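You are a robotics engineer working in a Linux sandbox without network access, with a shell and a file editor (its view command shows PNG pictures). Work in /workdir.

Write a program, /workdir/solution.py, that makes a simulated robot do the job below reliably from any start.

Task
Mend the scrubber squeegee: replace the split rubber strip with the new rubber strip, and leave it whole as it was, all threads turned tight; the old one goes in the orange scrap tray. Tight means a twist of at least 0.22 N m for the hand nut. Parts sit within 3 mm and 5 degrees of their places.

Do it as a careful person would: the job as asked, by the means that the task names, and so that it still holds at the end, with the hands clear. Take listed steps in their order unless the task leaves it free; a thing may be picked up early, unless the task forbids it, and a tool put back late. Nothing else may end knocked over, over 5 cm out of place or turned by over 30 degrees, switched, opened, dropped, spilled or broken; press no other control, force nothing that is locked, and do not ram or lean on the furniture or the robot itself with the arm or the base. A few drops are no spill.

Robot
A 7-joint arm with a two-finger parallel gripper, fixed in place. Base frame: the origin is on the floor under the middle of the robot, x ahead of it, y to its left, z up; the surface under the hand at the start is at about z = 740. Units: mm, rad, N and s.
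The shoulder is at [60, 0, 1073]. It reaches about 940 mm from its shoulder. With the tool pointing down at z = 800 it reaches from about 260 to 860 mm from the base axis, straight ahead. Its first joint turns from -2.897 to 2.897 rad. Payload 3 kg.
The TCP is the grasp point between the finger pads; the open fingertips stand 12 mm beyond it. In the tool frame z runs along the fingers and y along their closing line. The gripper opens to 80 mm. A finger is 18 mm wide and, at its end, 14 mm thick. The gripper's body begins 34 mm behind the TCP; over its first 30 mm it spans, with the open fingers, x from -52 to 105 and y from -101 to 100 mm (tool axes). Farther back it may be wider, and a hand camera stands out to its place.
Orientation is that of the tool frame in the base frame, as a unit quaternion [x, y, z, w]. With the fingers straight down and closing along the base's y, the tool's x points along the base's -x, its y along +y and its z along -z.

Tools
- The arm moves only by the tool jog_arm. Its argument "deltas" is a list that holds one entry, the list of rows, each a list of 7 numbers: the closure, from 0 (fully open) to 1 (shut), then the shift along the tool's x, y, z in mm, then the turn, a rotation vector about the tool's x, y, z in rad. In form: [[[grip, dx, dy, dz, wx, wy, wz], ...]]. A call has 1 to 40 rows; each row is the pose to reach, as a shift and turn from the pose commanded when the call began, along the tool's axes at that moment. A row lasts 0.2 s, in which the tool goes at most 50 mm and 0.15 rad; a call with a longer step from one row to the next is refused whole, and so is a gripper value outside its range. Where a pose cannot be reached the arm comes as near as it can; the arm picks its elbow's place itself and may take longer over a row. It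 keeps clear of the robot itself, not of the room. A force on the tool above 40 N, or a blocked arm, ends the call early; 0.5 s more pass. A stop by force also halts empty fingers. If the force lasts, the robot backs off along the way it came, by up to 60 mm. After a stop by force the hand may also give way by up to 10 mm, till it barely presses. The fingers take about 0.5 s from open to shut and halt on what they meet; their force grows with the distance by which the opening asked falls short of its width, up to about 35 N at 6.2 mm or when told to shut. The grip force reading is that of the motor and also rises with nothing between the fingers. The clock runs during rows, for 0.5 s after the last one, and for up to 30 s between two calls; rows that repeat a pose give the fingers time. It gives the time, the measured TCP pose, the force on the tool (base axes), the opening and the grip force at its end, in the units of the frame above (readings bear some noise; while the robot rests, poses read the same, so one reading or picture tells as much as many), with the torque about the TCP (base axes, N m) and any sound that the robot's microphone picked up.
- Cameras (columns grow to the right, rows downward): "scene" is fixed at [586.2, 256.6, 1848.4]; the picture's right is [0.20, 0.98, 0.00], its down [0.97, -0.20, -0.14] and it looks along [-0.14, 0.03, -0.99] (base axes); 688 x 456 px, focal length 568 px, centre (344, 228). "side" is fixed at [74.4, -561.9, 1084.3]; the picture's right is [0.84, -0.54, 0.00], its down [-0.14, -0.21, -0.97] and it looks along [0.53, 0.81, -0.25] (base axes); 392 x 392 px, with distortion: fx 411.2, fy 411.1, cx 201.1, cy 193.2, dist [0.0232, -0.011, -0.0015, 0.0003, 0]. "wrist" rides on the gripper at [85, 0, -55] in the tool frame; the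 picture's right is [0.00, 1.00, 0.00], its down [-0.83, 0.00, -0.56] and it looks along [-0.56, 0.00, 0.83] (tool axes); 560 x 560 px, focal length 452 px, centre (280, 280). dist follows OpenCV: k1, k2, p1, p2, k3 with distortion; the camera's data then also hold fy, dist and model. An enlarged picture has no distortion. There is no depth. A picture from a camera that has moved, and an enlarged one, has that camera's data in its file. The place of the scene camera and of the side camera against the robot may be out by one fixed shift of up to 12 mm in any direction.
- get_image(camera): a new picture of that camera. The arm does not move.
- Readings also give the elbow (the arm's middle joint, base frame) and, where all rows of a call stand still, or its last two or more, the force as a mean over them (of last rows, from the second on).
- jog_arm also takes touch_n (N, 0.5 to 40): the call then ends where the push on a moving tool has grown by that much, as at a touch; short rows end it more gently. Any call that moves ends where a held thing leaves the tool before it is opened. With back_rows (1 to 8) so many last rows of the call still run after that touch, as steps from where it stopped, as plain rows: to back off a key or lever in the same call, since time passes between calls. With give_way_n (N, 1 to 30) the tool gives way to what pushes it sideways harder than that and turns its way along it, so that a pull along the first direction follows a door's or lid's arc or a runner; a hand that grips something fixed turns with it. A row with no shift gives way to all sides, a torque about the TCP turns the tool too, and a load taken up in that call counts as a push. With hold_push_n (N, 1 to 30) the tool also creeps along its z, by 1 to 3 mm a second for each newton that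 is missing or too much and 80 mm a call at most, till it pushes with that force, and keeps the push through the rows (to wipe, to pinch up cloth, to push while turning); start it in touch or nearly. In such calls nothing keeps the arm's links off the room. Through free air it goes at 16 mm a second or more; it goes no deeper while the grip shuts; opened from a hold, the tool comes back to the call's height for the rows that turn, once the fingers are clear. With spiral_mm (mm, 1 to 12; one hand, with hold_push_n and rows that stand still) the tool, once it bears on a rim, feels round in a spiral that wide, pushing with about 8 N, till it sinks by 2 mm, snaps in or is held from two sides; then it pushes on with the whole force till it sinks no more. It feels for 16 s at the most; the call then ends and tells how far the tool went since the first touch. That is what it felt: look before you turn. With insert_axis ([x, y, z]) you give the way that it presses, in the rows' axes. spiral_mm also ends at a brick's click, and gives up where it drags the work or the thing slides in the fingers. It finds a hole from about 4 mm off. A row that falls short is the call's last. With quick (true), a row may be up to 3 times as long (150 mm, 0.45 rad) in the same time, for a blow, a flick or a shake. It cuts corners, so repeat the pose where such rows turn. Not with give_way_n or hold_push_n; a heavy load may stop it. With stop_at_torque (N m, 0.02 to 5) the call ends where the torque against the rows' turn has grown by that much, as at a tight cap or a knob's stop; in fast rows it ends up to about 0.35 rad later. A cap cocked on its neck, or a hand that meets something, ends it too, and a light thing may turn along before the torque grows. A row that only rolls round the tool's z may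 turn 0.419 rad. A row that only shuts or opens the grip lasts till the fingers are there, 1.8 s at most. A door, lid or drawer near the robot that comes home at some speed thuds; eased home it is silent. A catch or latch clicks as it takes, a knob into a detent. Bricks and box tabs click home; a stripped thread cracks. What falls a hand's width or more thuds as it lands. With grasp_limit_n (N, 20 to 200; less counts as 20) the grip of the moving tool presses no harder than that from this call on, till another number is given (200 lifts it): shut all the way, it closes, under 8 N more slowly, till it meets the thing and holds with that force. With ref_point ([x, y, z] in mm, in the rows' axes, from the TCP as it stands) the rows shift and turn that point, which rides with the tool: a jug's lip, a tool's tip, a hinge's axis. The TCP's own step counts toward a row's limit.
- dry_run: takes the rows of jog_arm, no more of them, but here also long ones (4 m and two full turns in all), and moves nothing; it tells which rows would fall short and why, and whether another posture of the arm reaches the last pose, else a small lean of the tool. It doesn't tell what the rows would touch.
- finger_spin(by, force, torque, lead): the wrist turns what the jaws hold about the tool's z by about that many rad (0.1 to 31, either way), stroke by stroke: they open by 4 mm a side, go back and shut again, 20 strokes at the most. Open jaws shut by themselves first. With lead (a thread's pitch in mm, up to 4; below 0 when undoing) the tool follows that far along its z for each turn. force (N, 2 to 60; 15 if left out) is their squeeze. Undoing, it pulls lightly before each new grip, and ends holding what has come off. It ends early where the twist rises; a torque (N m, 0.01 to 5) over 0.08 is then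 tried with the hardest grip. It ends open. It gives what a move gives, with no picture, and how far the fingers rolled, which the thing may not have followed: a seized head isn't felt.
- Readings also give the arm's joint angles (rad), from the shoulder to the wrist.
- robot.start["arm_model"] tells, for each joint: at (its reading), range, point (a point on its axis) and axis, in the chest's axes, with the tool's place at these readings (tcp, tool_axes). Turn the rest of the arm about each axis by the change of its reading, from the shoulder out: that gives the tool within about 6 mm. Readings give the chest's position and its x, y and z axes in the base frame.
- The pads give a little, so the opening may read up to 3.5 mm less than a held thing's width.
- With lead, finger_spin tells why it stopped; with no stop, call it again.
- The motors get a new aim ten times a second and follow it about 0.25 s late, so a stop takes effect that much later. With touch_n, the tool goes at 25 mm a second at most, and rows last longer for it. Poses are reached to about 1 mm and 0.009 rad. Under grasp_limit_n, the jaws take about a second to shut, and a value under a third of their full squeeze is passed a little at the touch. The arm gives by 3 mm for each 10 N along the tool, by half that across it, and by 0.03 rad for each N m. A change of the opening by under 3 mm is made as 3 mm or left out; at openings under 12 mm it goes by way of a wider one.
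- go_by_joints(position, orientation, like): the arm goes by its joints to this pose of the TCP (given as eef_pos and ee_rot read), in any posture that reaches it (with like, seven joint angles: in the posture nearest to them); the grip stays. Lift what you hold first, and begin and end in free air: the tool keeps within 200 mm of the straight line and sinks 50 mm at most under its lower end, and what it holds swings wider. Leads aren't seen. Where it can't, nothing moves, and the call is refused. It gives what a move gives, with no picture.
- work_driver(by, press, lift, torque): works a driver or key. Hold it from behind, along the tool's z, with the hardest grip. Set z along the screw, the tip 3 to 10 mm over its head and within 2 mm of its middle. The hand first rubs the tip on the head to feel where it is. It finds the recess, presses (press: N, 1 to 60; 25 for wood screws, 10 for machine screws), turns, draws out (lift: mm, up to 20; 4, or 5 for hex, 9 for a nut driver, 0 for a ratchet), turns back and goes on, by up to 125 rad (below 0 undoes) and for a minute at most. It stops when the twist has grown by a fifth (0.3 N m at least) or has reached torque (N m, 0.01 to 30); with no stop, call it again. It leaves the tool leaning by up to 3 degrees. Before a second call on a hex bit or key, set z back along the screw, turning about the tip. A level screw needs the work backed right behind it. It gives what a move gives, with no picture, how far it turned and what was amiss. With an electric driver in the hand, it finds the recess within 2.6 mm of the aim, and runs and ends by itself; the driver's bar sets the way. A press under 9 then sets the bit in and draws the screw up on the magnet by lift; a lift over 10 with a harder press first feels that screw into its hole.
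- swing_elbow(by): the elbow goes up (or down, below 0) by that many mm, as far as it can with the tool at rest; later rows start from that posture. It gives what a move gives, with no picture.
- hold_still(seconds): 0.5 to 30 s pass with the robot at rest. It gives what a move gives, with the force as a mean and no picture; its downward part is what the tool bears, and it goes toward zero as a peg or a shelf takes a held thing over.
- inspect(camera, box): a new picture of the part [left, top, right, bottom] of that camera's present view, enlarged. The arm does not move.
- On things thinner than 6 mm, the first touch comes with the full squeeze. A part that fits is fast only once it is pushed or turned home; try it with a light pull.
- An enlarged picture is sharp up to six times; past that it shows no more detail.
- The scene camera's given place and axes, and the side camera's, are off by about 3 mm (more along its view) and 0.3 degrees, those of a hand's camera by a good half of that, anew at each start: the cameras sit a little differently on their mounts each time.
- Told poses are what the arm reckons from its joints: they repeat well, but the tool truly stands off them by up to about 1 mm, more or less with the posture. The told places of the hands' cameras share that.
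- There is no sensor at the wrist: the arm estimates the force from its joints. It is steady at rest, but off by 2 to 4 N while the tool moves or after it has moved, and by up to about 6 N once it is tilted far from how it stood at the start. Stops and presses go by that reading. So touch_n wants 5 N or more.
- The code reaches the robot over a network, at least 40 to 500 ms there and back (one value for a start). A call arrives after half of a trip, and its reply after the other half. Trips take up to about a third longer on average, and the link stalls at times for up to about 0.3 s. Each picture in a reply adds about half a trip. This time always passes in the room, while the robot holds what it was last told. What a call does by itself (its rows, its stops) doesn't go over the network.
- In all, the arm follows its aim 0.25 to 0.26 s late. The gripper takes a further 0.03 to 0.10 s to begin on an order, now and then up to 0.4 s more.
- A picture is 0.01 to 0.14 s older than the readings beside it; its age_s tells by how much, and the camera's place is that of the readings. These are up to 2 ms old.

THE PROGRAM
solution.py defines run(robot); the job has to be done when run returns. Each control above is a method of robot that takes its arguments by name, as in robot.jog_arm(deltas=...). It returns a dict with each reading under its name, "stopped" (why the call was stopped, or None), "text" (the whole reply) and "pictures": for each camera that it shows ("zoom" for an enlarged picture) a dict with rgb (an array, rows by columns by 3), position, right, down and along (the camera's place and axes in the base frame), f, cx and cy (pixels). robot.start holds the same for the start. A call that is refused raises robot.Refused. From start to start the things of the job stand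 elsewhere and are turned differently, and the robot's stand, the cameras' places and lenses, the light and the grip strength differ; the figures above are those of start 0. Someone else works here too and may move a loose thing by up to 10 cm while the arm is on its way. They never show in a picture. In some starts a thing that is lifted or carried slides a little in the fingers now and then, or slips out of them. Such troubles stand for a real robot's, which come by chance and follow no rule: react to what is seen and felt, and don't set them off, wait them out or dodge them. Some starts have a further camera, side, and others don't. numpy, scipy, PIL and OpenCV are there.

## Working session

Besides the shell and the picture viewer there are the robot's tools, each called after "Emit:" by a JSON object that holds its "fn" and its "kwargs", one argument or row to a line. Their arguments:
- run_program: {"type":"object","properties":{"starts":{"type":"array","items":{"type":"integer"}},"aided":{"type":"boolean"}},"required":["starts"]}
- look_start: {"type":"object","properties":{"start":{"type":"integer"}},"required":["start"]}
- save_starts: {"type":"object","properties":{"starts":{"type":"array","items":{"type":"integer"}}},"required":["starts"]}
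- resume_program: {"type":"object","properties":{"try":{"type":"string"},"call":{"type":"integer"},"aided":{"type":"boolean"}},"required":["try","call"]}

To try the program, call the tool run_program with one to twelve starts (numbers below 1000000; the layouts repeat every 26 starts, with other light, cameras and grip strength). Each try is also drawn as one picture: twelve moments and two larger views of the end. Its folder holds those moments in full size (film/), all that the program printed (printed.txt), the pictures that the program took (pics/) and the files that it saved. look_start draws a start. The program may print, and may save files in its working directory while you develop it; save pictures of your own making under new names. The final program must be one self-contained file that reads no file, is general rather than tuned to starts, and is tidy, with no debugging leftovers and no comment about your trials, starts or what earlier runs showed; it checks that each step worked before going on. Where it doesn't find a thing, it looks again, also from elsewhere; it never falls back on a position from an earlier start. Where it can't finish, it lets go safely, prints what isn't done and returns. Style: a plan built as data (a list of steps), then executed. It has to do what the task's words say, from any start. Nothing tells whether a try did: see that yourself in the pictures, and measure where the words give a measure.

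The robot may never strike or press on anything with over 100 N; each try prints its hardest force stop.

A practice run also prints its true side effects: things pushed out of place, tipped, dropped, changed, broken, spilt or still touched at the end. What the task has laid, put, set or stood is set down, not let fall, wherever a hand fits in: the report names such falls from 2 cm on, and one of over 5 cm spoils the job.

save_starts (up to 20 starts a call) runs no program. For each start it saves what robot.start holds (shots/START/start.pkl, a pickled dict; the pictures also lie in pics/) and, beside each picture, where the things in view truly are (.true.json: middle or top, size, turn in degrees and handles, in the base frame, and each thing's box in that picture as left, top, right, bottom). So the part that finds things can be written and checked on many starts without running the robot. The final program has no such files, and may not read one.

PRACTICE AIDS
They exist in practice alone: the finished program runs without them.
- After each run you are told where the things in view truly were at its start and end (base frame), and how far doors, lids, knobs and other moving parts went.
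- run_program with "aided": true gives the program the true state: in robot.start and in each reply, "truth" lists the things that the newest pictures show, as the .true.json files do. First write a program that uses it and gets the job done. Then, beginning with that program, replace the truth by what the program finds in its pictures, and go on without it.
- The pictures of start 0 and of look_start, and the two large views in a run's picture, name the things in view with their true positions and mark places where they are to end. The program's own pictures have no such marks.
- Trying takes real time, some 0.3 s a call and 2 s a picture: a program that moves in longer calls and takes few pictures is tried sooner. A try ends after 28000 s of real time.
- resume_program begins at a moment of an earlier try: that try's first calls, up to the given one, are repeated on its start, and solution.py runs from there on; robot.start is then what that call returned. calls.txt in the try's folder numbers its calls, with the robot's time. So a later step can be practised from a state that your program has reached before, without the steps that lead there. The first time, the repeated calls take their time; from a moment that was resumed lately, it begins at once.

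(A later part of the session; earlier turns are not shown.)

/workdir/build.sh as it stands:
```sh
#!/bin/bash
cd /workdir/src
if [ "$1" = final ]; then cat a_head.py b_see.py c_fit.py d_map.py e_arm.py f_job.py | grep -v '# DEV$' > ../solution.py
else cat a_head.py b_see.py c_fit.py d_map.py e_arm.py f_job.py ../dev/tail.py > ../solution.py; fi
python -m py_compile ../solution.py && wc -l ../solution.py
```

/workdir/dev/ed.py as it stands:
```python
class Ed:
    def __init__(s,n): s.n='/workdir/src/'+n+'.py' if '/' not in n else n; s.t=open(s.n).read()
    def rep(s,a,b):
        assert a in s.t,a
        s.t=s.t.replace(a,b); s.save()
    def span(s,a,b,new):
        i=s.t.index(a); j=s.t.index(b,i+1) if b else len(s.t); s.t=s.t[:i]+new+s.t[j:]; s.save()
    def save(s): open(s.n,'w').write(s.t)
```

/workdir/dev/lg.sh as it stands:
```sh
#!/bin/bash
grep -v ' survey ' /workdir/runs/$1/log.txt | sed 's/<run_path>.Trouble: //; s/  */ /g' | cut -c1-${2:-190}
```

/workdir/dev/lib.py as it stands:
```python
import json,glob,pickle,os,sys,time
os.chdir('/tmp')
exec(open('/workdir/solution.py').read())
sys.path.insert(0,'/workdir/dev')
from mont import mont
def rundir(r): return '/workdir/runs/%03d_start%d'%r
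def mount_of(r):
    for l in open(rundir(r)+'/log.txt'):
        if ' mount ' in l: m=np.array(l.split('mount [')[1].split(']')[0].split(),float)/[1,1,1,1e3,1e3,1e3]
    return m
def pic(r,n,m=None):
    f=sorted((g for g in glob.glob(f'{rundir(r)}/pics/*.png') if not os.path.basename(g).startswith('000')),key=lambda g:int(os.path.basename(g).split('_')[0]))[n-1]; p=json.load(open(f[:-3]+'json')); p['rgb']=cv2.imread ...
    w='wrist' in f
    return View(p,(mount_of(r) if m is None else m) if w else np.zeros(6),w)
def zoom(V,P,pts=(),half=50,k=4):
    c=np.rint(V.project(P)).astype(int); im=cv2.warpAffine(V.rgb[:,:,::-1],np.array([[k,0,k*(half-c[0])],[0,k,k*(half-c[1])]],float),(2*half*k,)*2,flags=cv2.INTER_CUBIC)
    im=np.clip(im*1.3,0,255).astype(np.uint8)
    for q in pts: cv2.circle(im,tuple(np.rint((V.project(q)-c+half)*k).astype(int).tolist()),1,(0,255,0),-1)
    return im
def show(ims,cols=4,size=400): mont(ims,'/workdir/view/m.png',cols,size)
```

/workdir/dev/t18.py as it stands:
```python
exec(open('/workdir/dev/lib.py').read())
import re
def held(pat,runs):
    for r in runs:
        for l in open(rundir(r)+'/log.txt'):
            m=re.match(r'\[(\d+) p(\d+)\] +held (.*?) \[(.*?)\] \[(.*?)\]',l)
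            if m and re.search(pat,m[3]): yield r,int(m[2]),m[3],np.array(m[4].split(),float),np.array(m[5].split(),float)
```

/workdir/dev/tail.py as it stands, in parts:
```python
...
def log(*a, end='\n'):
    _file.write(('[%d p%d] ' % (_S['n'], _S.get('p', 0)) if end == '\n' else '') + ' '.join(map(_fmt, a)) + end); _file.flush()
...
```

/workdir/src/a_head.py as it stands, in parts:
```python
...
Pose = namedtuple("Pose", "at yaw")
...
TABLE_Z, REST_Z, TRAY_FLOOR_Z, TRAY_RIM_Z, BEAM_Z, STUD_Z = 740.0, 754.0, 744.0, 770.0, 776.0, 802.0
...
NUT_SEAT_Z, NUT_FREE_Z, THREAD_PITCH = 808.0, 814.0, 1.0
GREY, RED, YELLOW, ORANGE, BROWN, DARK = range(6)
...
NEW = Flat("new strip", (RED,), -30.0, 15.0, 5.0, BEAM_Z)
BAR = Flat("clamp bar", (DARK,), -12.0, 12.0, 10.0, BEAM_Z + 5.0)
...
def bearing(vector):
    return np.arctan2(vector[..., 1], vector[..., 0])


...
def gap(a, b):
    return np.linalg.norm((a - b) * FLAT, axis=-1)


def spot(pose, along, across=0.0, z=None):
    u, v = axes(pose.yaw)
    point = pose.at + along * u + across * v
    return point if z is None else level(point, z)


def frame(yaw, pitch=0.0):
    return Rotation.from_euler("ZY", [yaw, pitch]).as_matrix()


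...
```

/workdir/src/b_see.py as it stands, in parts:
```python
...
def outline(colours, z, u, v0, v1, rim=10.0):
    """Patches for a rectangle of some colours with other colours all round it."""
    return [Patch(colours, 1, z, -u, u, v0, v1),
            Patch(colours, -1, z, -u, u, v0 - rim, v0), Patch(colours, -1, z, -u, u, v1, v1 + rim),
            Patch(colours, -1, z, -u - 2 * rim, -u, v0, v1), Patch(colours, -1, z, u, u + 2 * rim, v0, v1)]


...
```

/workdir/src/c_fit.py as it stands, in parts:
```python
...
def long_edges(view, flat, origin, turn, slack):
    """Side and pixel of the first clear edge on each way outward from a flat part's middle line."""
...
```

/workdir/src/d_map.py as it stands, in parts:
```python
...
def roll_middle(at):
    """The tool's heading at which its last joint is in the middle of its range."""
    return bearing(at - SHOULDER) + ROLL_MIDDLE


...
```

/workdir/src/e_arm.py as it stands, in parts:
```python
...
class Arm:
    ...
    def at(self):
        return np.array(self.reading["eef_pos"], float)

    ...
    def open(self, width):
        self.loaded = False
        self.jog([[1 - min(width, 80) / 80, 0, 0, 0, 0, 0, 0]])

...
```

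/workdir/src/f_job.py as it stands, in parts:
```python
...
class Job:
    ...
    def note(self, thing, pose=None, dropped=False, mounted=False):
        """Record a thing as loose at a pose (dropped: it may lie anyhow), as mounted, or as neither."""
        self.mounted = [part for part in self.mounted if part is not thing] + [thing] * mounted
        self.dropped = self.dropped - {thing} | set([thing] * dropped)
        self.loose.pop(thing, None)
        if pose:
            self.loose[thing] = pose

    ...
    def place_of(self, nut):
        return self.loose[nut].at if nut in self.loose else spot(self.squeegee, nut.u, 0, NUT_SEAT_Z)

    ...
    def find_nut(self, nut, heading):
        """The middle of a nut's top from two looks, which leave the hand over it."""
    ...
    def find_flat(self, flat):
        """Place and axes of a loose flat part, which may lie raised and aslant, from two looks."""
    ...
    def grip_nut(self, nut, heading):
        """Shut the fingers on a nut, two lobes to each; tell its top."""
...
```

```bash
cd /workdir/src && PYTHONPATH=../dev python - <<'E'
from ed import Ed
e=Ed('b_see')
e.rep('outline((DARK,), 748, 158, -30, -16)','outline((DARK,), 748, 158, -32, -18)')
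e=Ed('f_job')
e.rep('''        log("  nut", first, top)  # DEV
        return top
''','''        log("  nut", first, top)  # DEV
        if nut in self.loose and gap(top, spot(self.squeegee, nut.u)) < 6 and NUT_SEAT_Z - 2 < top[2] < NUT_FREE_Z + 2:
            self.note(nut, mounted=True)
        elif nut in self.loose:
            self.note(nut, Pose(top, heading), dropped=top[2] > TABLE_Z + nut.thick + 2.5)
        return top
''')
e.rep('''        if nut in self.loose:
            self.loose[nut] = Pose(top, heading)
            if gap(top, spot(self.squeegee, nut.u)) < 6 and NUT_SEAT_Z - 2 < top[2] < NUT_FREE_Z + 2:
                self.note(nut, mounted=True)
''','')
e.rep('''        self.loose[flat] = Pose(at, bearing(turn[:, 0]))
        return at, turn
''','''        raised = at[2] + 160 * abs(turn[2, 0]) > TABLE_Z + flat.thick + 4
        self.note(flat, Pose(at, bearing(turn[:, 0])), dropped=flat in self.dropped and bool(raised))
        return at, turn
''')
e.rep('''dropped=top[2] > TABLE_Z + nut.thick + 2.5)''','''dropped=bool(top[2] > TABLE_Z + nut.thick + 2.5))''')
e.rep('''        if nut in self.mounted or nut in self.dropped:
            top = self.grip_nut(nut, roll_middle(self.place_of(nut)) - np.pi / 2)
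''','''        heading = roll_middle(self.place_of(nut)) - np.pi / 2
        if nut in self.dropped:
            self.find_nut(nut, heading)
        if nut in self.mounted or nut in self.dropped:
            top = self.grip_nut(nut, heading)
''')
e.rep('''        if BAR in self.mounted or BAR in self.dropped:
''','''        if BAR in self.dropped:
            self.find_flat(BAR)
        if BAR in self.mounted or BAR in self.dropped:
''')
E
cd .. && ./build.sh && cat > dev/sm.sh <<'E'
#!/bin/bash
# short summary: troubles and truth changes of the given run folders
for r in "$@"; do echo "== $r"; grep 'TROUBLE\|STOP\|KEY\|unseen\|tight \|Traceback\|Error\|dropped\|rough\|INJECT' /workdir/runs/$r/log.txt | sed 's/<run_path>.Trouble: //; s/  */ /g; s/; the commanded pose is now the measured one//; s/carry_out //' | cut -c1-${W:-170}; done
E
chmod +x dev/sm.sh
```

```text
1283 ../solution.py
```

Emit:
{"fn": "run_program", "kwargs": {
  "starts": [3,6,9,22,24,25],
  "aided": true
}}

```text
start 3: the program ran to its end; ended at 478 s after 269 calls; force stops 0; side effects: none; picture: runs/020_start3/film.png
truly, at the start (base frame, mm): scrubber squeegee middle [219.0, 702.0, 771.0], turned -34.0 degrees; new rubber strip middle [3.0, 806.0, 756.0], turned -123.0 degrees; clamp bar middle [212.0, 690.0, 786.0], turned -34.0 degrees; hand nut middle [128.0, 746.0, 799.0], turned -34.0 degrees; hand nut middle [295.0, 635.0, 799.0], turned -34.0 degrees; split rubber strip middle [207.0, 684.0, 778.0], turned -34.0 degrees; orange scrap tray top [456.0, 509.0, 744.0], turned -38.0 degrees; scrap tray middle [456.0, 509.0, 755.0], turned -38.0 degrees
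truly, at the end (base frame, mm): scrubber squeegee middle [217.0, 703.0, 771.0], turned -34.0 degrees; new rubber strip middle [1.0, 799.0, 756.0], turned -122.0 degrees; clamp bar middle [151.0, 592.0, 745.0], turned -24.0 degrees; hand nut middle [53.0, 696.0, 748.0], turned 169.0 degrees; hand nut middle [207.0, 491.0, 748.0], turned 168.0 degrees; split rubber strip middle [457.0, 512.0, 746.0], turned -128.0 degrees; orange scrap tray top [456.0, 509.0, 744.0], turned -38.0 degrees; strip rest middle [1.0, 807.0, 747.0], turned -123.0 degrees; squeegee leaflet middle [364.0, 852.0, 873.0], turned -47.0 degrees
lay the new strip on the studs: the part slipped out of the fingers
lay the new strip on the studs: the edges of the new strip are not where they should be
lay the new strip on the studs: the edges of the new strip are not where they should be
lay the new strip on the studs: the edges of the new strip are not where they should be
lay the new strip on the studs: the edges of the new strip are not where they should be
lay the new strip on the studs: the edges of the new strip are not where they should be
lay the new strip on the studs: the edges of the new strip are not where they should be
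lay the new strip on the studs: the edges of the new strip are not where they should be
Not done: lay the new strip on the studs; lay the clamp bar on the studs; screw the first hand nut on tight; screw the second hand nut on tight; stand clear

start 6: the program ran to its end; ended at 483 s after 274 calls; force stops 0; side effects: none; picture: runs/020_start6/film.png
truly, at the start (base frame, mm): scrubber squeegee middle [246.0, 571.0, 771.0], turned -50.0 degrees; new rubber strip middle [35.0, 799.0, 756.0], turned -140.0 degrees; clamp bar middle [235.0, 562.0, 786.0], turned -50.0 degrees; hand nut middle [171.0, 638.0, 799.0], turned -50.0 degrees; hand nut middle [300.0, 485.0, 799.0], turned -50.0 degrees; split rubber strip middle [230.0, 557.0, 778.0], turned -50.0 degrees; orange scrap tray top [561.0, 382.0, 744.0], turned -45.0 degrees; scrap tray middle [561.0, 382.0, 755.0], turned -45.0 degrees; squeegee leaflet middle [408.0, 740.0, 873.0], turned -34.0 degrees
truly, at the end (base frame, mm): scrubber squeegee middle [244.0, 569.0, 771.0], turned -50.0 degrees; new rubber strip middle [30.0, 799.0, 756.0], turned -141.0 degrees; clamp bar middle [125.0, 536.0, 745.0], turned -50.0 degrees; hand nut middle [431.0, 491.0, 748.0], turned -7.0 degrees; hand nut middle [289.0, 371.0, 748.0], turned 153.0 degrees; split rubber strip middle [562.0, 383.0, 746.0], turned -135.0 degrees; orange scrap tray top [561.0, 382.0, 744.0], turned -45.0 degrees; strip rest middle [36.0, 798.0, 747.0], turned -140.0 degrees
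lay the new strip on the studs: the part slipped out of the fingers
lay the new strip on the studs: the edges of the new strip are not where they should be
lay the new strip on the studs: the edges of the new strip are not where they should be
lay the new strip on the studs: the edges of the new strip are not where they should be
lay the new strip on the studs: the edges of the new strip are not where they should be
lay the new strip on the studs: the edges of the new strip are not where they should be
lay the new strip on the studs: the edges of the new strip are not where they should be
lay the new strip on the studs: the edges of the new strip are not where they should be
Not done: lay the new strip on the studs; lay the clamp bar on the studs; screw the first hand nut on tight; screw the second hand nut on tight; stand clear

start 9: the program ran to its end; ended at 832 s after 533 calls; force stops 0; side effects: none; picture: runs/020_start9/film.png
truly, at the start (base frame, mm): scrubber squeegee middle [500.0, 264.0, 771.0], turned -96.0 degrees; new rubber strip middle [520.0, 574.0, 756.0], turned 174.0 degrees; clamp bar middle [486.0, 266.0, 786.0], turned -96.0 degrees; hand nut middle [497.0, 365.0, 799.0], turned -96.0 degrees; hand nut middle [476.0, 166.0, 799.0], turned -96.0 degrees; split rubber strip middle [479.0, 267.0, 778.0], turned -96.0 degrees; orange scrap tray top [511.0, -114.0, 744.0], turned -92.0 degrees; strip rest middle [520.0, 574.0, 747.0], turned 174.0 degrees
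truly, at the end (base frame, mm): scrubber squeegee middle [496.0, 261.0, 771.0], turned -96.0 degrees; new rubber strip middle [475.0, 264.0, 778.0], turned -96.0 degrees; clamp bar middle [482.0, 262.0, 786.0], turned -96.0 degrees; hand nut middle [493.0, 362.0, 799.0], turned -101.0 degrees; hand nut middle [471.0, 163.0, 799.0], turned 61.0 degrees; split rubber strip middle [512.0, -113.0, 746.0], turned 179.0 degrees; orange scrap tray top [511.0, -114.0, 744.0], turned -92.0 degrees
The squeegee is mended.

start 22: the program ran to its end; ended at 697 s after 437 calls; force stops 0; side effects: none; picture: runs/020_start22/film.png
truly, at the start (base frame, mm): scrubber squeegee middle [751.0, -217.0, 771.0], turned -128.0 degrees; new rubber strip middle [929.0, 37.0, 756.0], turned 142.0 degrees; clamp bar middle [740.0, -209.0, 786.0], turned -128.0 degrees; hand nut middle [801.0, -129.0, 799.0], turned -128.0 degrees; hand nut middle [679.0, -288.0, 799.0], turned -128.0 degrees; split rubber strip middle [734.0, -204.0, 778.0], turned -128.0 degrees; orange scrap tray top [445.0, -352.0, 744.0], turned -149.0 degrees
truly, at the end (base frame, mm): scrubber squeegee middle [752.0, -215.0, 771.0], turned -128.0 degrees; new rubber strip middle [651.0, 23.0, 742.0], turned -127.0 degrees; clamp bar middle [662.0, -143.0, 745.0], turned -118.0 degrees; hand nut middle [800.0, -11.0, 748.0], turned 65.0 degrees; hand nut middle [559.0, -190.0, 748.0], turned 120.0 degrees; split rubber strip middle [446.0, -352.0, 746.0], turned 120.0 degrees; orange scrap tray top [445.0, -352.0, 744.0], turned -149.0 degrees; strip rest middle [929.0, 38.0, 747.0], turned 142.0 degrees; scrap tray middle [445.0, -352.0, 755.0], turned -149.0 degrees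; squeegee leaflet middle [873.0, -378.0, 873.0], turned -136.0 degrees
lay the new strip on the studs: the stud is not where it should be
lay the new strip on the studs: the stud is not where it should be
lay the new strip on the studs: the stud is not where it should be
lay the new strip on the studs: the stud is not where it should be
lay the new strip on the studs: the stud is not where it should be
lay the new strip on the studs: the stud is not where it should be
lay the new strip on the studs: the stud is not where it should be
lay the new strip on the studs: the stud is not where it should be
Not done: lay the new strip on the studs; lay the clamp bar on the studs; screw the first hand nut on tight; screw the second hand nut on tight; stand clear

start 24: the program ran to its end; ended at 554 s after 318 calls; force stops 0; side effects: strip rest is still touched; picture: runs/020_start24/film.png
truly, at the start (base frame, mm): scrubber squeegee middle [698.0, -166.0, 771.0], turned -145.0 degrees; new rubber strip middle [943.0, 24.0, 756.0], turned 125.0 degrees; clamp bar middle [690.0, -155.0, 786.0], turned -145.0 degrees; hand nut middle [771.0, -97.0, 799.0], turned -145.0 degrees; hand nut middle [608.0, -212.0, 799.0], turned -145.0 degrees; split rubber strip middle [685.0, -149.0, 778.0], turned -145.0 degrees; orange scrap tray top [415.0, -392.0, 744.0], turned -129.0 degrees; scrap tray middle [415.0, -392.0, 755.0], turned -129.0 degrees
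truly, at the end (base frame, mm): scrubber squeegee middle [698.0, -166.0, 771.0], turned -145.0 degrees; new rubber strip middle [981.0, 48.0, 756.0], turned 130.0 degrees; clamp bar middle [650.0, -67.0, 745.0], turned -144.0 degrees; hand nut middle [678.0, 27.0, 748.0], turned 60.0 degrees; hand nut middle [472.0, -220.0, 748.0], turned 79.0 degrees; split rubber strip middle [416.0, -392.0, 746.0], turned 141.0 degrees; orange scrap tray top [415.0, -392.0, 744.0], turned -129.0 degrees; strip rest middle [976.0, 43.0, 747.0], turned 131.0 degrees
lay the new strip on the studs: the fingers shut to 21.1 mm, which is not the part's width
lay the new strip on the studs: the fingers shut to 19.3 mm, which is not the part's width
lay the new strip on the studs: the fingers came down on something
lay the new strip on the studs: the fingers came down on something
lay the new strip on the studs: the fingers came down on something
lay the new strip on the studs: the fingers came down on something
lay the new strip on the studs: the fingers came down on something
lay the new strip on the studs: the fingers came down on something
Not done: lay the new strip on the studs; lay the clamp bar on the studs; screw the first hand nut on tight; screw the second hand nut on tight; stand clear

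start 25: the program ran to its end; ended at 1128 s after 691 calls; force stops 0; side effects: none; picture: runs/020_start25/film.png
truly, at the start (base frame, mm): scrubber squeegee middle [210.0, 487.0, 771.0], turned -52.0 degrees; new rubber strip middle [-12.0, 819.0, 756.0], turned -144.0 degrees; clamp bar middle [199.0, 479.0, 786.0], turned -52.0 degrees; hand nut middle [137.0, 557.0, 799.0], turned -52.0 degrees; hand nut middle [261.0, 400.0, 799.0], turned -52.0 degrees; split rubber strip middle [193.0, 474.0, 778.0], turned -52.0 degrees; orange scrap tray top [496.0, 343.0, 744.0], turned -48.0 degrees
truly, at the end (base frame, mm): scrubber squeegee middle [211.0, 482.0, 771.0], turned -54.0 degrees; new rubber strip middle [194.0, 470.0, 778.0], turned -54.0 degrees; clamp bar middle [200.0, 474.0, 786.0], turned -54.0 degrees; hand nut middle [141.0, 554.0, 799.0], turned 110.0 degrees; hand nut middle [258.0, 393.0, 799.0], turned -85.0 degrees; split rubber strip middle [496.0, 344.0, 746.0], turned -138.0 degrees; orange scrap tray top [496.0, 343.0, 744.0], turned -48.0 degrees
lay the new strip on the studs: there is no free spot on the table
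lay the new strip on the studs: there is no free spot on the table
lay the new strip on the studs: there is no free spot on the table
lay the new strip on the studs: there is no free spot on the table
lay the new strip on the studs: the stud is not where it should be
screw the first hand nut on tight: the nut is not where it should be
The squeegee is mended.
```

```bash
cd /workdir; for s in 3 6 22 24 25; do echo "== $s"; dev/lg.sh 020_start$s 160 | sed -n '/lay the new/,$p' | grep -v 'grip cost' | head -$([ $s = 25 ] && echo 40 || echo 17); done
```

```text
== 3
[193 p39] STEP lay the new strip on the studs
[201 p41] near new strip [ 7.24 801.79 759. ] -123.35 0.98
[204 p42] flat [ 7.9 801.88 758.5 ] [-122.93 0.28] [49 49 49 49]
[209 p42] T in hand new rubber strip [-41.02 0.01 0.86 0. ]
[210 p43] held new strip [-39.88 -7.65 -1.33] [-0.12 0.24 -0.05]
[211 p43] STOP stopped in row 3: the held thing left the tool; the commanded pose is now the measured one [-20.2 772.5 839. ] [-0.5 1. -0.9]
[211 p43] T in hand new rubber strip [-33.41 -3.23 83.15 0. ]
[211 p43] TROUBLE the part slipped out of the fingers < carry_out lay_on find_studs travel go jog match [ 0.85 17.37]
[212 p43] T new rubber strip [ 1. 799. 756. -122. 0.]
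[221 p45] near new strip [ 6.67 797.64 745. ] -122.10 0.94
[221 p45] TROUBLE the edges of the new strip are not where they should be < carry_out lay_on pick_flat find_flat see_edges match [ 0.85 17.37]
[229 p47] near new strip [ 6.67 797.64 745. ] -122.10 0.94
[229 p47] TROUBLE the edges of the new strip are not where they should be < carry_out lay_on pick_flat find_flat see_edges match [ 0.85 17.37]
[237 p49] near new strip [ 6.67 797.64 745. ] -121.75 0.94
[237 p49] TROUBLE the edges of the new strip are not where they should be < carry_out lay_on pick_flat find_flat see_edges match [ 0.85 17.37]
[245 p51] near new strip [ 5.82 798.16 745. ] -121.75 0.94
[245 p51] TROUBLE the edges of the new strip are not where they should be < carry_out lay_on pick_flat find_flat see_edges match [ 0.85 17.37]
== 6
[198 p39] STEP lay the new strip on the studs
[206 p41] near new strip [ 39.24 792.96 759. ] -139.73 0.98
[209 p42] flat [ 39.69 792.49 759.25] [-139.72 -0.08] [49 49 49 49]
[214 p42] T in hand new rubber strip [-40.8 -0.94 2.6 0. ]
[215 p43] held new strip [-40.79 -7.9 -0.29] [-0.1 0.07 0.21]
[216 p43] STOP stopped in row 3: the held thing left the tool; the commanded pose is now the measured one [ 4.4 772.5 840.5] [-0.3 0.4 2.9]
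[216 p43] T in hand new rubber strip [-36.46 3.43 84.6 0. ]
[216 p43] TROUBLE the part slipped out of the fingers < carry_out lay_on find_studs travel go jog match [ 0.76 15.73]
[217 p43] T new rubber strip [ 30. 799. 756. -141. 0.]
[226 p45] near new strip [ 35.82 795.52 745. ] -141.44 0.94
[226 p45] TROUBLE the edges of the new strip are not where they should be < carry_out lay_on pick_flat find_flat see_edges match [ 0.76 15.73]
[234 p47] near new strip [ 36.45 794.73 745. ] -141.09 0.95
[234 p47] TROUBLE the edges of the new strip are not where they should be < carry_out lay_on pick_flat find_flat see_edges match [ 0.76 15.73]
[242 p49] near new strip [ 36.45 794.73 745. ] -141.09 0.94
[242 p49] TROUBLE the edges of the new strip are not where they should be < carry_out lay_on pick_flat find_flat see_edges match [ 0.76 15.73]
[250 p51] near new strip [ 35.82 795.52 745. ] -141.44 0.94
[250 p51] TROUBLE the edges of the new strip are not where they should be < carry_out lay_on pick_flat find_flat see_edges match [ 0.76 15.73]
== 22
[195 p39] STEP lay the new strip on the studs
[203 p41] near new strip [924.56 32.13 759. ] -217.43 0.98
[205 p42] flat [924.58 31.53 758.71] [142.45 0.18] [53 53 53 53]
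[210 p42] T in hand new rubber strip [-79.09 -0.6 15.59 0. ]
[211 p43] held new strip [-79.74 -8.24 13.52] [ 0.23 10.23 0.39]
[211 p43] park [596.93 -44.17 755. ] 232.51 408.73
[216 p44] held new strip [-79.78 -8.24 13.52] [ 0.27 10.23 0.38]
[218 p44] set down short 9.49
[220 p44] T new rubber strip [ 646. 20. 742. -128. 0.]
[228 p46] near new strip [652.13 15.48 745. ] 232.51 0.98
[231 p47] flat [652.75 15.67 744.74] [-127.53 0.16] [53 53 18 18]
[236 p47] T in hand new rubber strip [-39.64 0.29 9.53 0. ]
[237 p48] held new strip [-39.17 -7.66 7.96] [ 0.02 0.03 -0.02]
[240 p49] TROUBLE the stud is not where it should be < carry_out lay_on find_studs find_stud see_stud match [0.22 3.48]
[244 p50] held new strip [-39.21 -7.66 7.96] [ 0. 0.03 -0.02]
[246 p50] set down short -0.18
[255 p52] near new strip [653.36 16.46 744.74] -127.53 0.98
== 24
[202 p42] STEP lay the new strip on the studs
[210 p44] near new strip [937.59 20.96 759. ] -234.39 0.98
[212 p45] flat [937.35 19.04 758.36] [125.4 0.03] [55 55 54 54]
[216 p45] T new rubber strip [958. 34. 762. 127. 15.]
[216 p45] T strip rest [954. 31. 747. 127. 0.]
[216 p45] TROUBLE the fingers shut to 21.1 mm, which is not the part's width < carry_out lay_on pick_flat shut match [ 1.04 10.77]
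[217 p45] T new rubber strip [960. 35. 756. 128. 0.]
[217 p45] T strip rest [957. 33. 747. 128. 0.]
[226 p47] near new strip [955.13 30.45 758.36] 127.58 0.99
[228 p48] flat [955.05 29.53 758.44] [127.72 0.05] [56 56 68 68]
[232 p48] T new rubber strip [976. 48. 761. 130. 13.]
[232 p48] T strip rest [970. 43. 747. 131. 0.]
[232 p48] TROUBLE the fingers shut to 19.3 mm, which is not the part's width < carry_out lay_on pick_flat shut match [0.96 9.71]
[233 p48] T new rubber strip [978. 49. 756. 130. 0.]
[242 p50] near new strip [973.29 45.14 758.44] 130.58 0.99
[245 p51] flat [974.17 43.18 758.74] [130.5 0.07] [33 35 53 53]
[248 p51] TROUBLE the fingers came down on something < carry_out lay_on pick_flat lower_onto match [ 1.25 11.97]
== 25
[195 p39] STEP lay the new strip on the studs
[203 p41] near new strip [ -6.94 813.31 759. ] -144.43 0.98
[205 p42] flat [ -6.45 812.77 759.13] [-144.26 -0.14] [44 44 44 44]
[210 p42] T in hand new rubber strip [-78.97 -0.74 1.89 0. ]
[211 p43] held new strip [-79.67 -7.45 -0.18] [0.31 0.1 0.04]
[211 p43] TROUBLE there is no free spot on the table < carry_out lay_on park free_spot match [0.67 8.72]
[214 p44] held new strip [-79.59 -7.45 -0.18] [0.37 0.1 0.04]
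[216 p44] set down short -0.83
[226 p46] near new strip [ -7.03 813.56 759.13] -143.91 0.98
[228 p47] flat [ -6.23 812.84 759.07] [-144.14 -0.13] [45 45 45 45]
[234 p48] held new strip [-79.49 -7.42 -0.73] [ 0.01 0.02 -0.05]
[234 p48] TROUBLE there is no free spot on the table < carry_out lay_on park free_spot match [0.64 8.72]
[237 p49] held new strip [-79.29 -7.42 -0.73] [-0.01 0.02 -0.05]
[239 p49] set down short -0.44
[249 p51] near new strip [ -6. 814.23 759.07] -143.80 0.98
[251 p52] flat [ -5.86 812.96 759.24] [-144.03 -0.08] [43 43 44 44]
[255 p52] T strip rest [ -10. 817. 747. -143. 0.]
[257 p53] held new strip [-80.21 -7.27 -1.17] [ 0.05 -0.06 -0.11]
[257 p53] TROUBLE there is no free spot on the table < carry_out lay_on park free_spot match [0.63 8.65]
[260 p54] held new strip [-80.13 -7.27 -1.17] [ 0.24 -0.06 -0.11]
[262 p54] set down short -0.57
[272 p56] near new strip [ -5.03 813.56 759.24] -144.38 0.98
[274 p57] flat [ -5.08 812.45 759.17] [-144.26 -0.11] [45 45 45 45]
[280 p58] held new strip [-80.21 -6.99 -1.71] [ 0.29 0.33 -0.32]
[280 p58] TROUBLE there is no free spot on the table < carry_out lay_on park free_spot match [0.57 7.72]
[283 p59] held new strip [-80.21 -6.84 -2.08] [ 0.08 0.15 -0.39]
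[285 p59] set down short -0.25
[295 p61] near new strip [ -4.85 813.84 759.17] -143.92 0.98
[297 p62] flat [ -4.79 812.55 759.11] [-144.04 -0.09] [44 44 45 45]
[301 p62] T strip rest [ -7. 816. 747. -142. 0.]
[302 p62] T in hand new rubber strip [-69.2 -0.34 2.27 0. ]
[303 p63] held new strip [-69.77 -7.28 0. ] [ 0.1 0.06 -0.11]
[307 p64] TROUBLE the stud is not where it should be < carry_out lay_on find_studs find_stud see_stud match [0.13 2.5 ]
[312 p65] held new strip [-69.69 -7.28 0.02] [ 0.32 0.07 -0.1 ]
[314 p65] set down short -0.47
[324 p67] near new strip [ -4.22 811.75 759.11] -144.38 0.98
[326 p68] flat [ -3.66 811.7 759.11] [-144.13 -0.06] [50 50 50 50]
[332 p69] held new strip [-69.4 -7.12 -0.96] [ 0.28 -0.07 -0.24]
[338 p71] studs [[138.04 554.35 802. ] [263.28 398.51 802. ]] 199.93
[340 p72] held new strip [-69.44 -7.23 -0.69] [ 0.01 0.01 -0.21]
```

```bash
cd /workdir && cat > dev/t17.py <<'E'
exec(open('/workdir/dev/t18.py').read())
V=pic((20,3),45); at=np.array([6.67,797.64,745.]); turn=frame(np.radians(-122.1))
e=long_edges(V,NEW,at,turn,7); im=V.rgb[:,:,::-1].astype(np.uint8).copy()
for q in e: cv2.circle(im,(int(q[1]),int(q[2])),1,(0,255,0) if q[0]>0 else (255,0,0),-1)
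print(len(e))
ims=[im]+[pic(r,n).rgb[:,:,::-1].astype(np.uint8) for r,n in (((20,22),49),((20,25),64),((20,25),40))]
show(ims,2,560)
E
python dev/t17.py;  dev/lg.sh 020_start25 160 | grep -B6 -A3 'nut is not where'
```

```text
176
[383 p86] T clamp bar [200. 477. 786. -52. 0.]
[386 p87] laid [ 0.38 0.3 -0.45] [-0.05 0.17]
[386 p87] STEP screw the first hand nut on tight
[393 p89] near first hand nut [247.61 285.17 757. ] 0.00 0.87
[394 p89] T hand nut [237. 305. 748. 151. 0.]
[395 p90] T hand nut [220. 342. 748. 151. 0.]
[395 p90] TROUBLE the nut is not where it should be < carry_out screw_on_nut grip_nut find_nut see_nut match [0.18 2.07]
[402 p92] near first hand nut [221.82 342.06 757. ] 0.00 0.88
[404 p93] nut [220.8 341.5 757. ] [220.73 341.65 756.83]
[404 p93] grip cost 0.00
```

View /workdir/view/m.png

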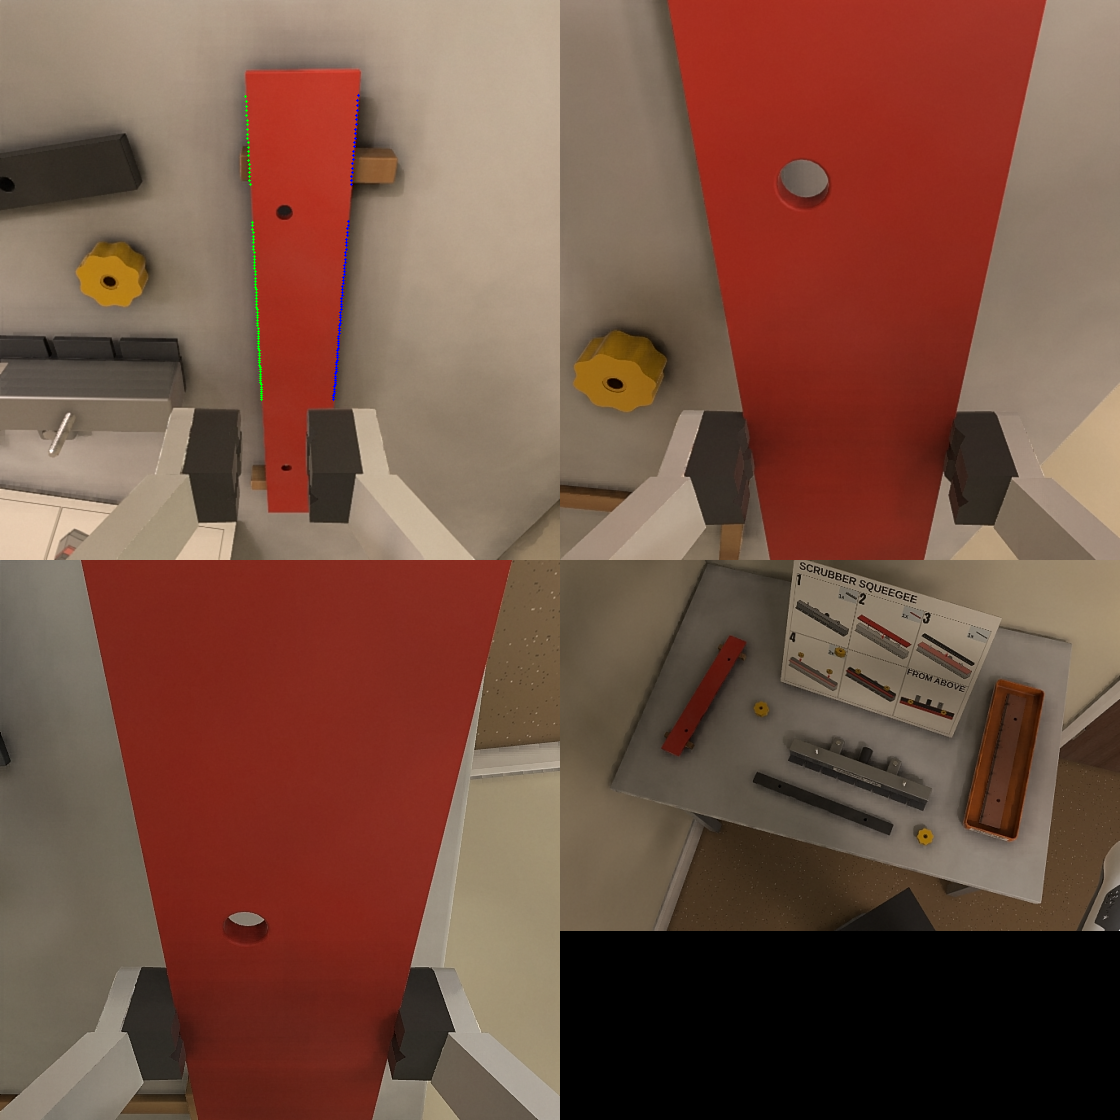

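```bash
cd /workdir && for s in 22 25; do grep -h 'survey squeegee\|studs\|survey clamp' runs/020_start$s/log.txt | cut -c1-110 | sed -n '3,22p'; echo; done; sed -n '237,241p' runs/020_start22/calls.txt
```

```text
[86 p20]   survey squeegee [ 741.04 -207.71 740. ] -127.08 0.86
[142 p28]   survey squeegee [ 741.63 -206.9 740. ] -127.43 0.88
[148 p30]   studs [[ 802.1 -127.31 802. ] [ 680.41 -286.02 802. ]] 199.99
[166 p33]   survey clamp bar [ 660.69 -142.03 750. ] -117.54 0.68
[166 p33]   survey squeegee [ 741.26 -206.66 740. ] -127.48 0.92
[172 p35]   studs [[ 801.88 -127.52 802. ] [ 680.23 -286.32 802. ]] 200.04
[195 p39] STEP lay the new strip on the studs
[199 p40]   survey clamp bar [ 723.75 -193.03 750. ] -126.82 0.77
[199 p40]   survey squeegee [ 676.56 -152.15 740. ] -117.03 0.77
[225 p45]   survey clamp bar [ 723.75 -193.03 750. ] -127.16 0.77
[225 p45]   survey squeegee [ 677.45 -152.6 740. ] -117.03 0.77
[240 p49] TROUBLE <run_path>.Trouble: the stud is not where it should be < carry_out lay_on find_studs find_st
[252 p51]   survey clamp bar [ 723.75 -193.03 750. ] -127.16 0.77
[252 p51]   survey squeegee [ 677.45 -152.6 740. ] -117.03 0.76
[267 p55] TROUBLE <run_path>.Trouble: the stud is not where it should be < carry_out lay_on find_studs find_st
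[279 p57]   survey clamp bar [ 723.75 -193.03 750. ] -127.16 0.77
[279 p57]   survey squeegee [ 677.45 -152.6 740. ] -117.03 0.76
[294 p61] TROUBLE <run_path>.Trouble: the stud is not where it should be < carry_out lay_on find_studs find_st
[306 p63]   survey clamp bar [ 723.75 -193.03 750. ] -127.16 0.77
[306 p63]   survey squeegee [ 676.56 -152.15 740. ] -117.03 0.77

[82 p20]   survey squeegee [201.57 476.91 740. ] -51.22 0.89
[142 p28]   survey squeegee [201.57 476.91 740. ] -50.88 0.92
[148 p30]   studs [[138.06 554.27 802. ] [263.35 398.43 802. ]] 199.96
[166 p33]   survey clamp bar [ 95.04 456.36 750. ] -51.44 0.82
[166 p33]   survey squeegee [201.34 475.58 740. ] -50.86 0.94
[172 p35]   studs [[138.13 554.37 802. ] [263.3 398.46 802. ]] 199.94
[195 p39] STEP lay the new strip on the studs
[199 p40]   survey clamp bar [184.71 462.63 750. ] -51.10 0.84
[199 p40]   survey squeegee [110.15 467.83 740. ] -51.24 0.83
[222 p45]   survey clamp bar [ 94.47 456.61 750. ] -51.44 0.84
[222 p45]   survey squeegee [200.55 475.02 740. ] -50.90 0.96
[245 p50]   survey clamp bar [184.13 462.88 750. ] -51.10 0.84
[245 p50]   survey squeegee [110.18 467.29 740. ] -51.24 0.83
[268 p55]   survey clamp bar [ 94.52 456.08 750. ] -51.44 0.84
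[268 p55]   survey squeegee [201.36 475.09 740. ] -50.90 0.96
[291 p60]   survey clamp bar [184.18 462.35 750. ] -51.10 0.83
[291 p60]   survey squeegee [110.37 468.14 740. ] -51.24 0.83
[307 p64] TROUBLE <run_path>.Trouble: the stud is not where it should be < carry_out lay_on find_studs find_st
[320 p66]   survey clamp bar [ 94.57 455.55 750. ] -51.44 0.84
[320 p66]   survey squeegee [200.77 475.33 740. ] -50.90 0.96

237 424.5 s get_image
238 425.9 s jog_arm
239 427.1 s jog_arm
240 427.2 s get_image
241 428.2 s jog_arm
```

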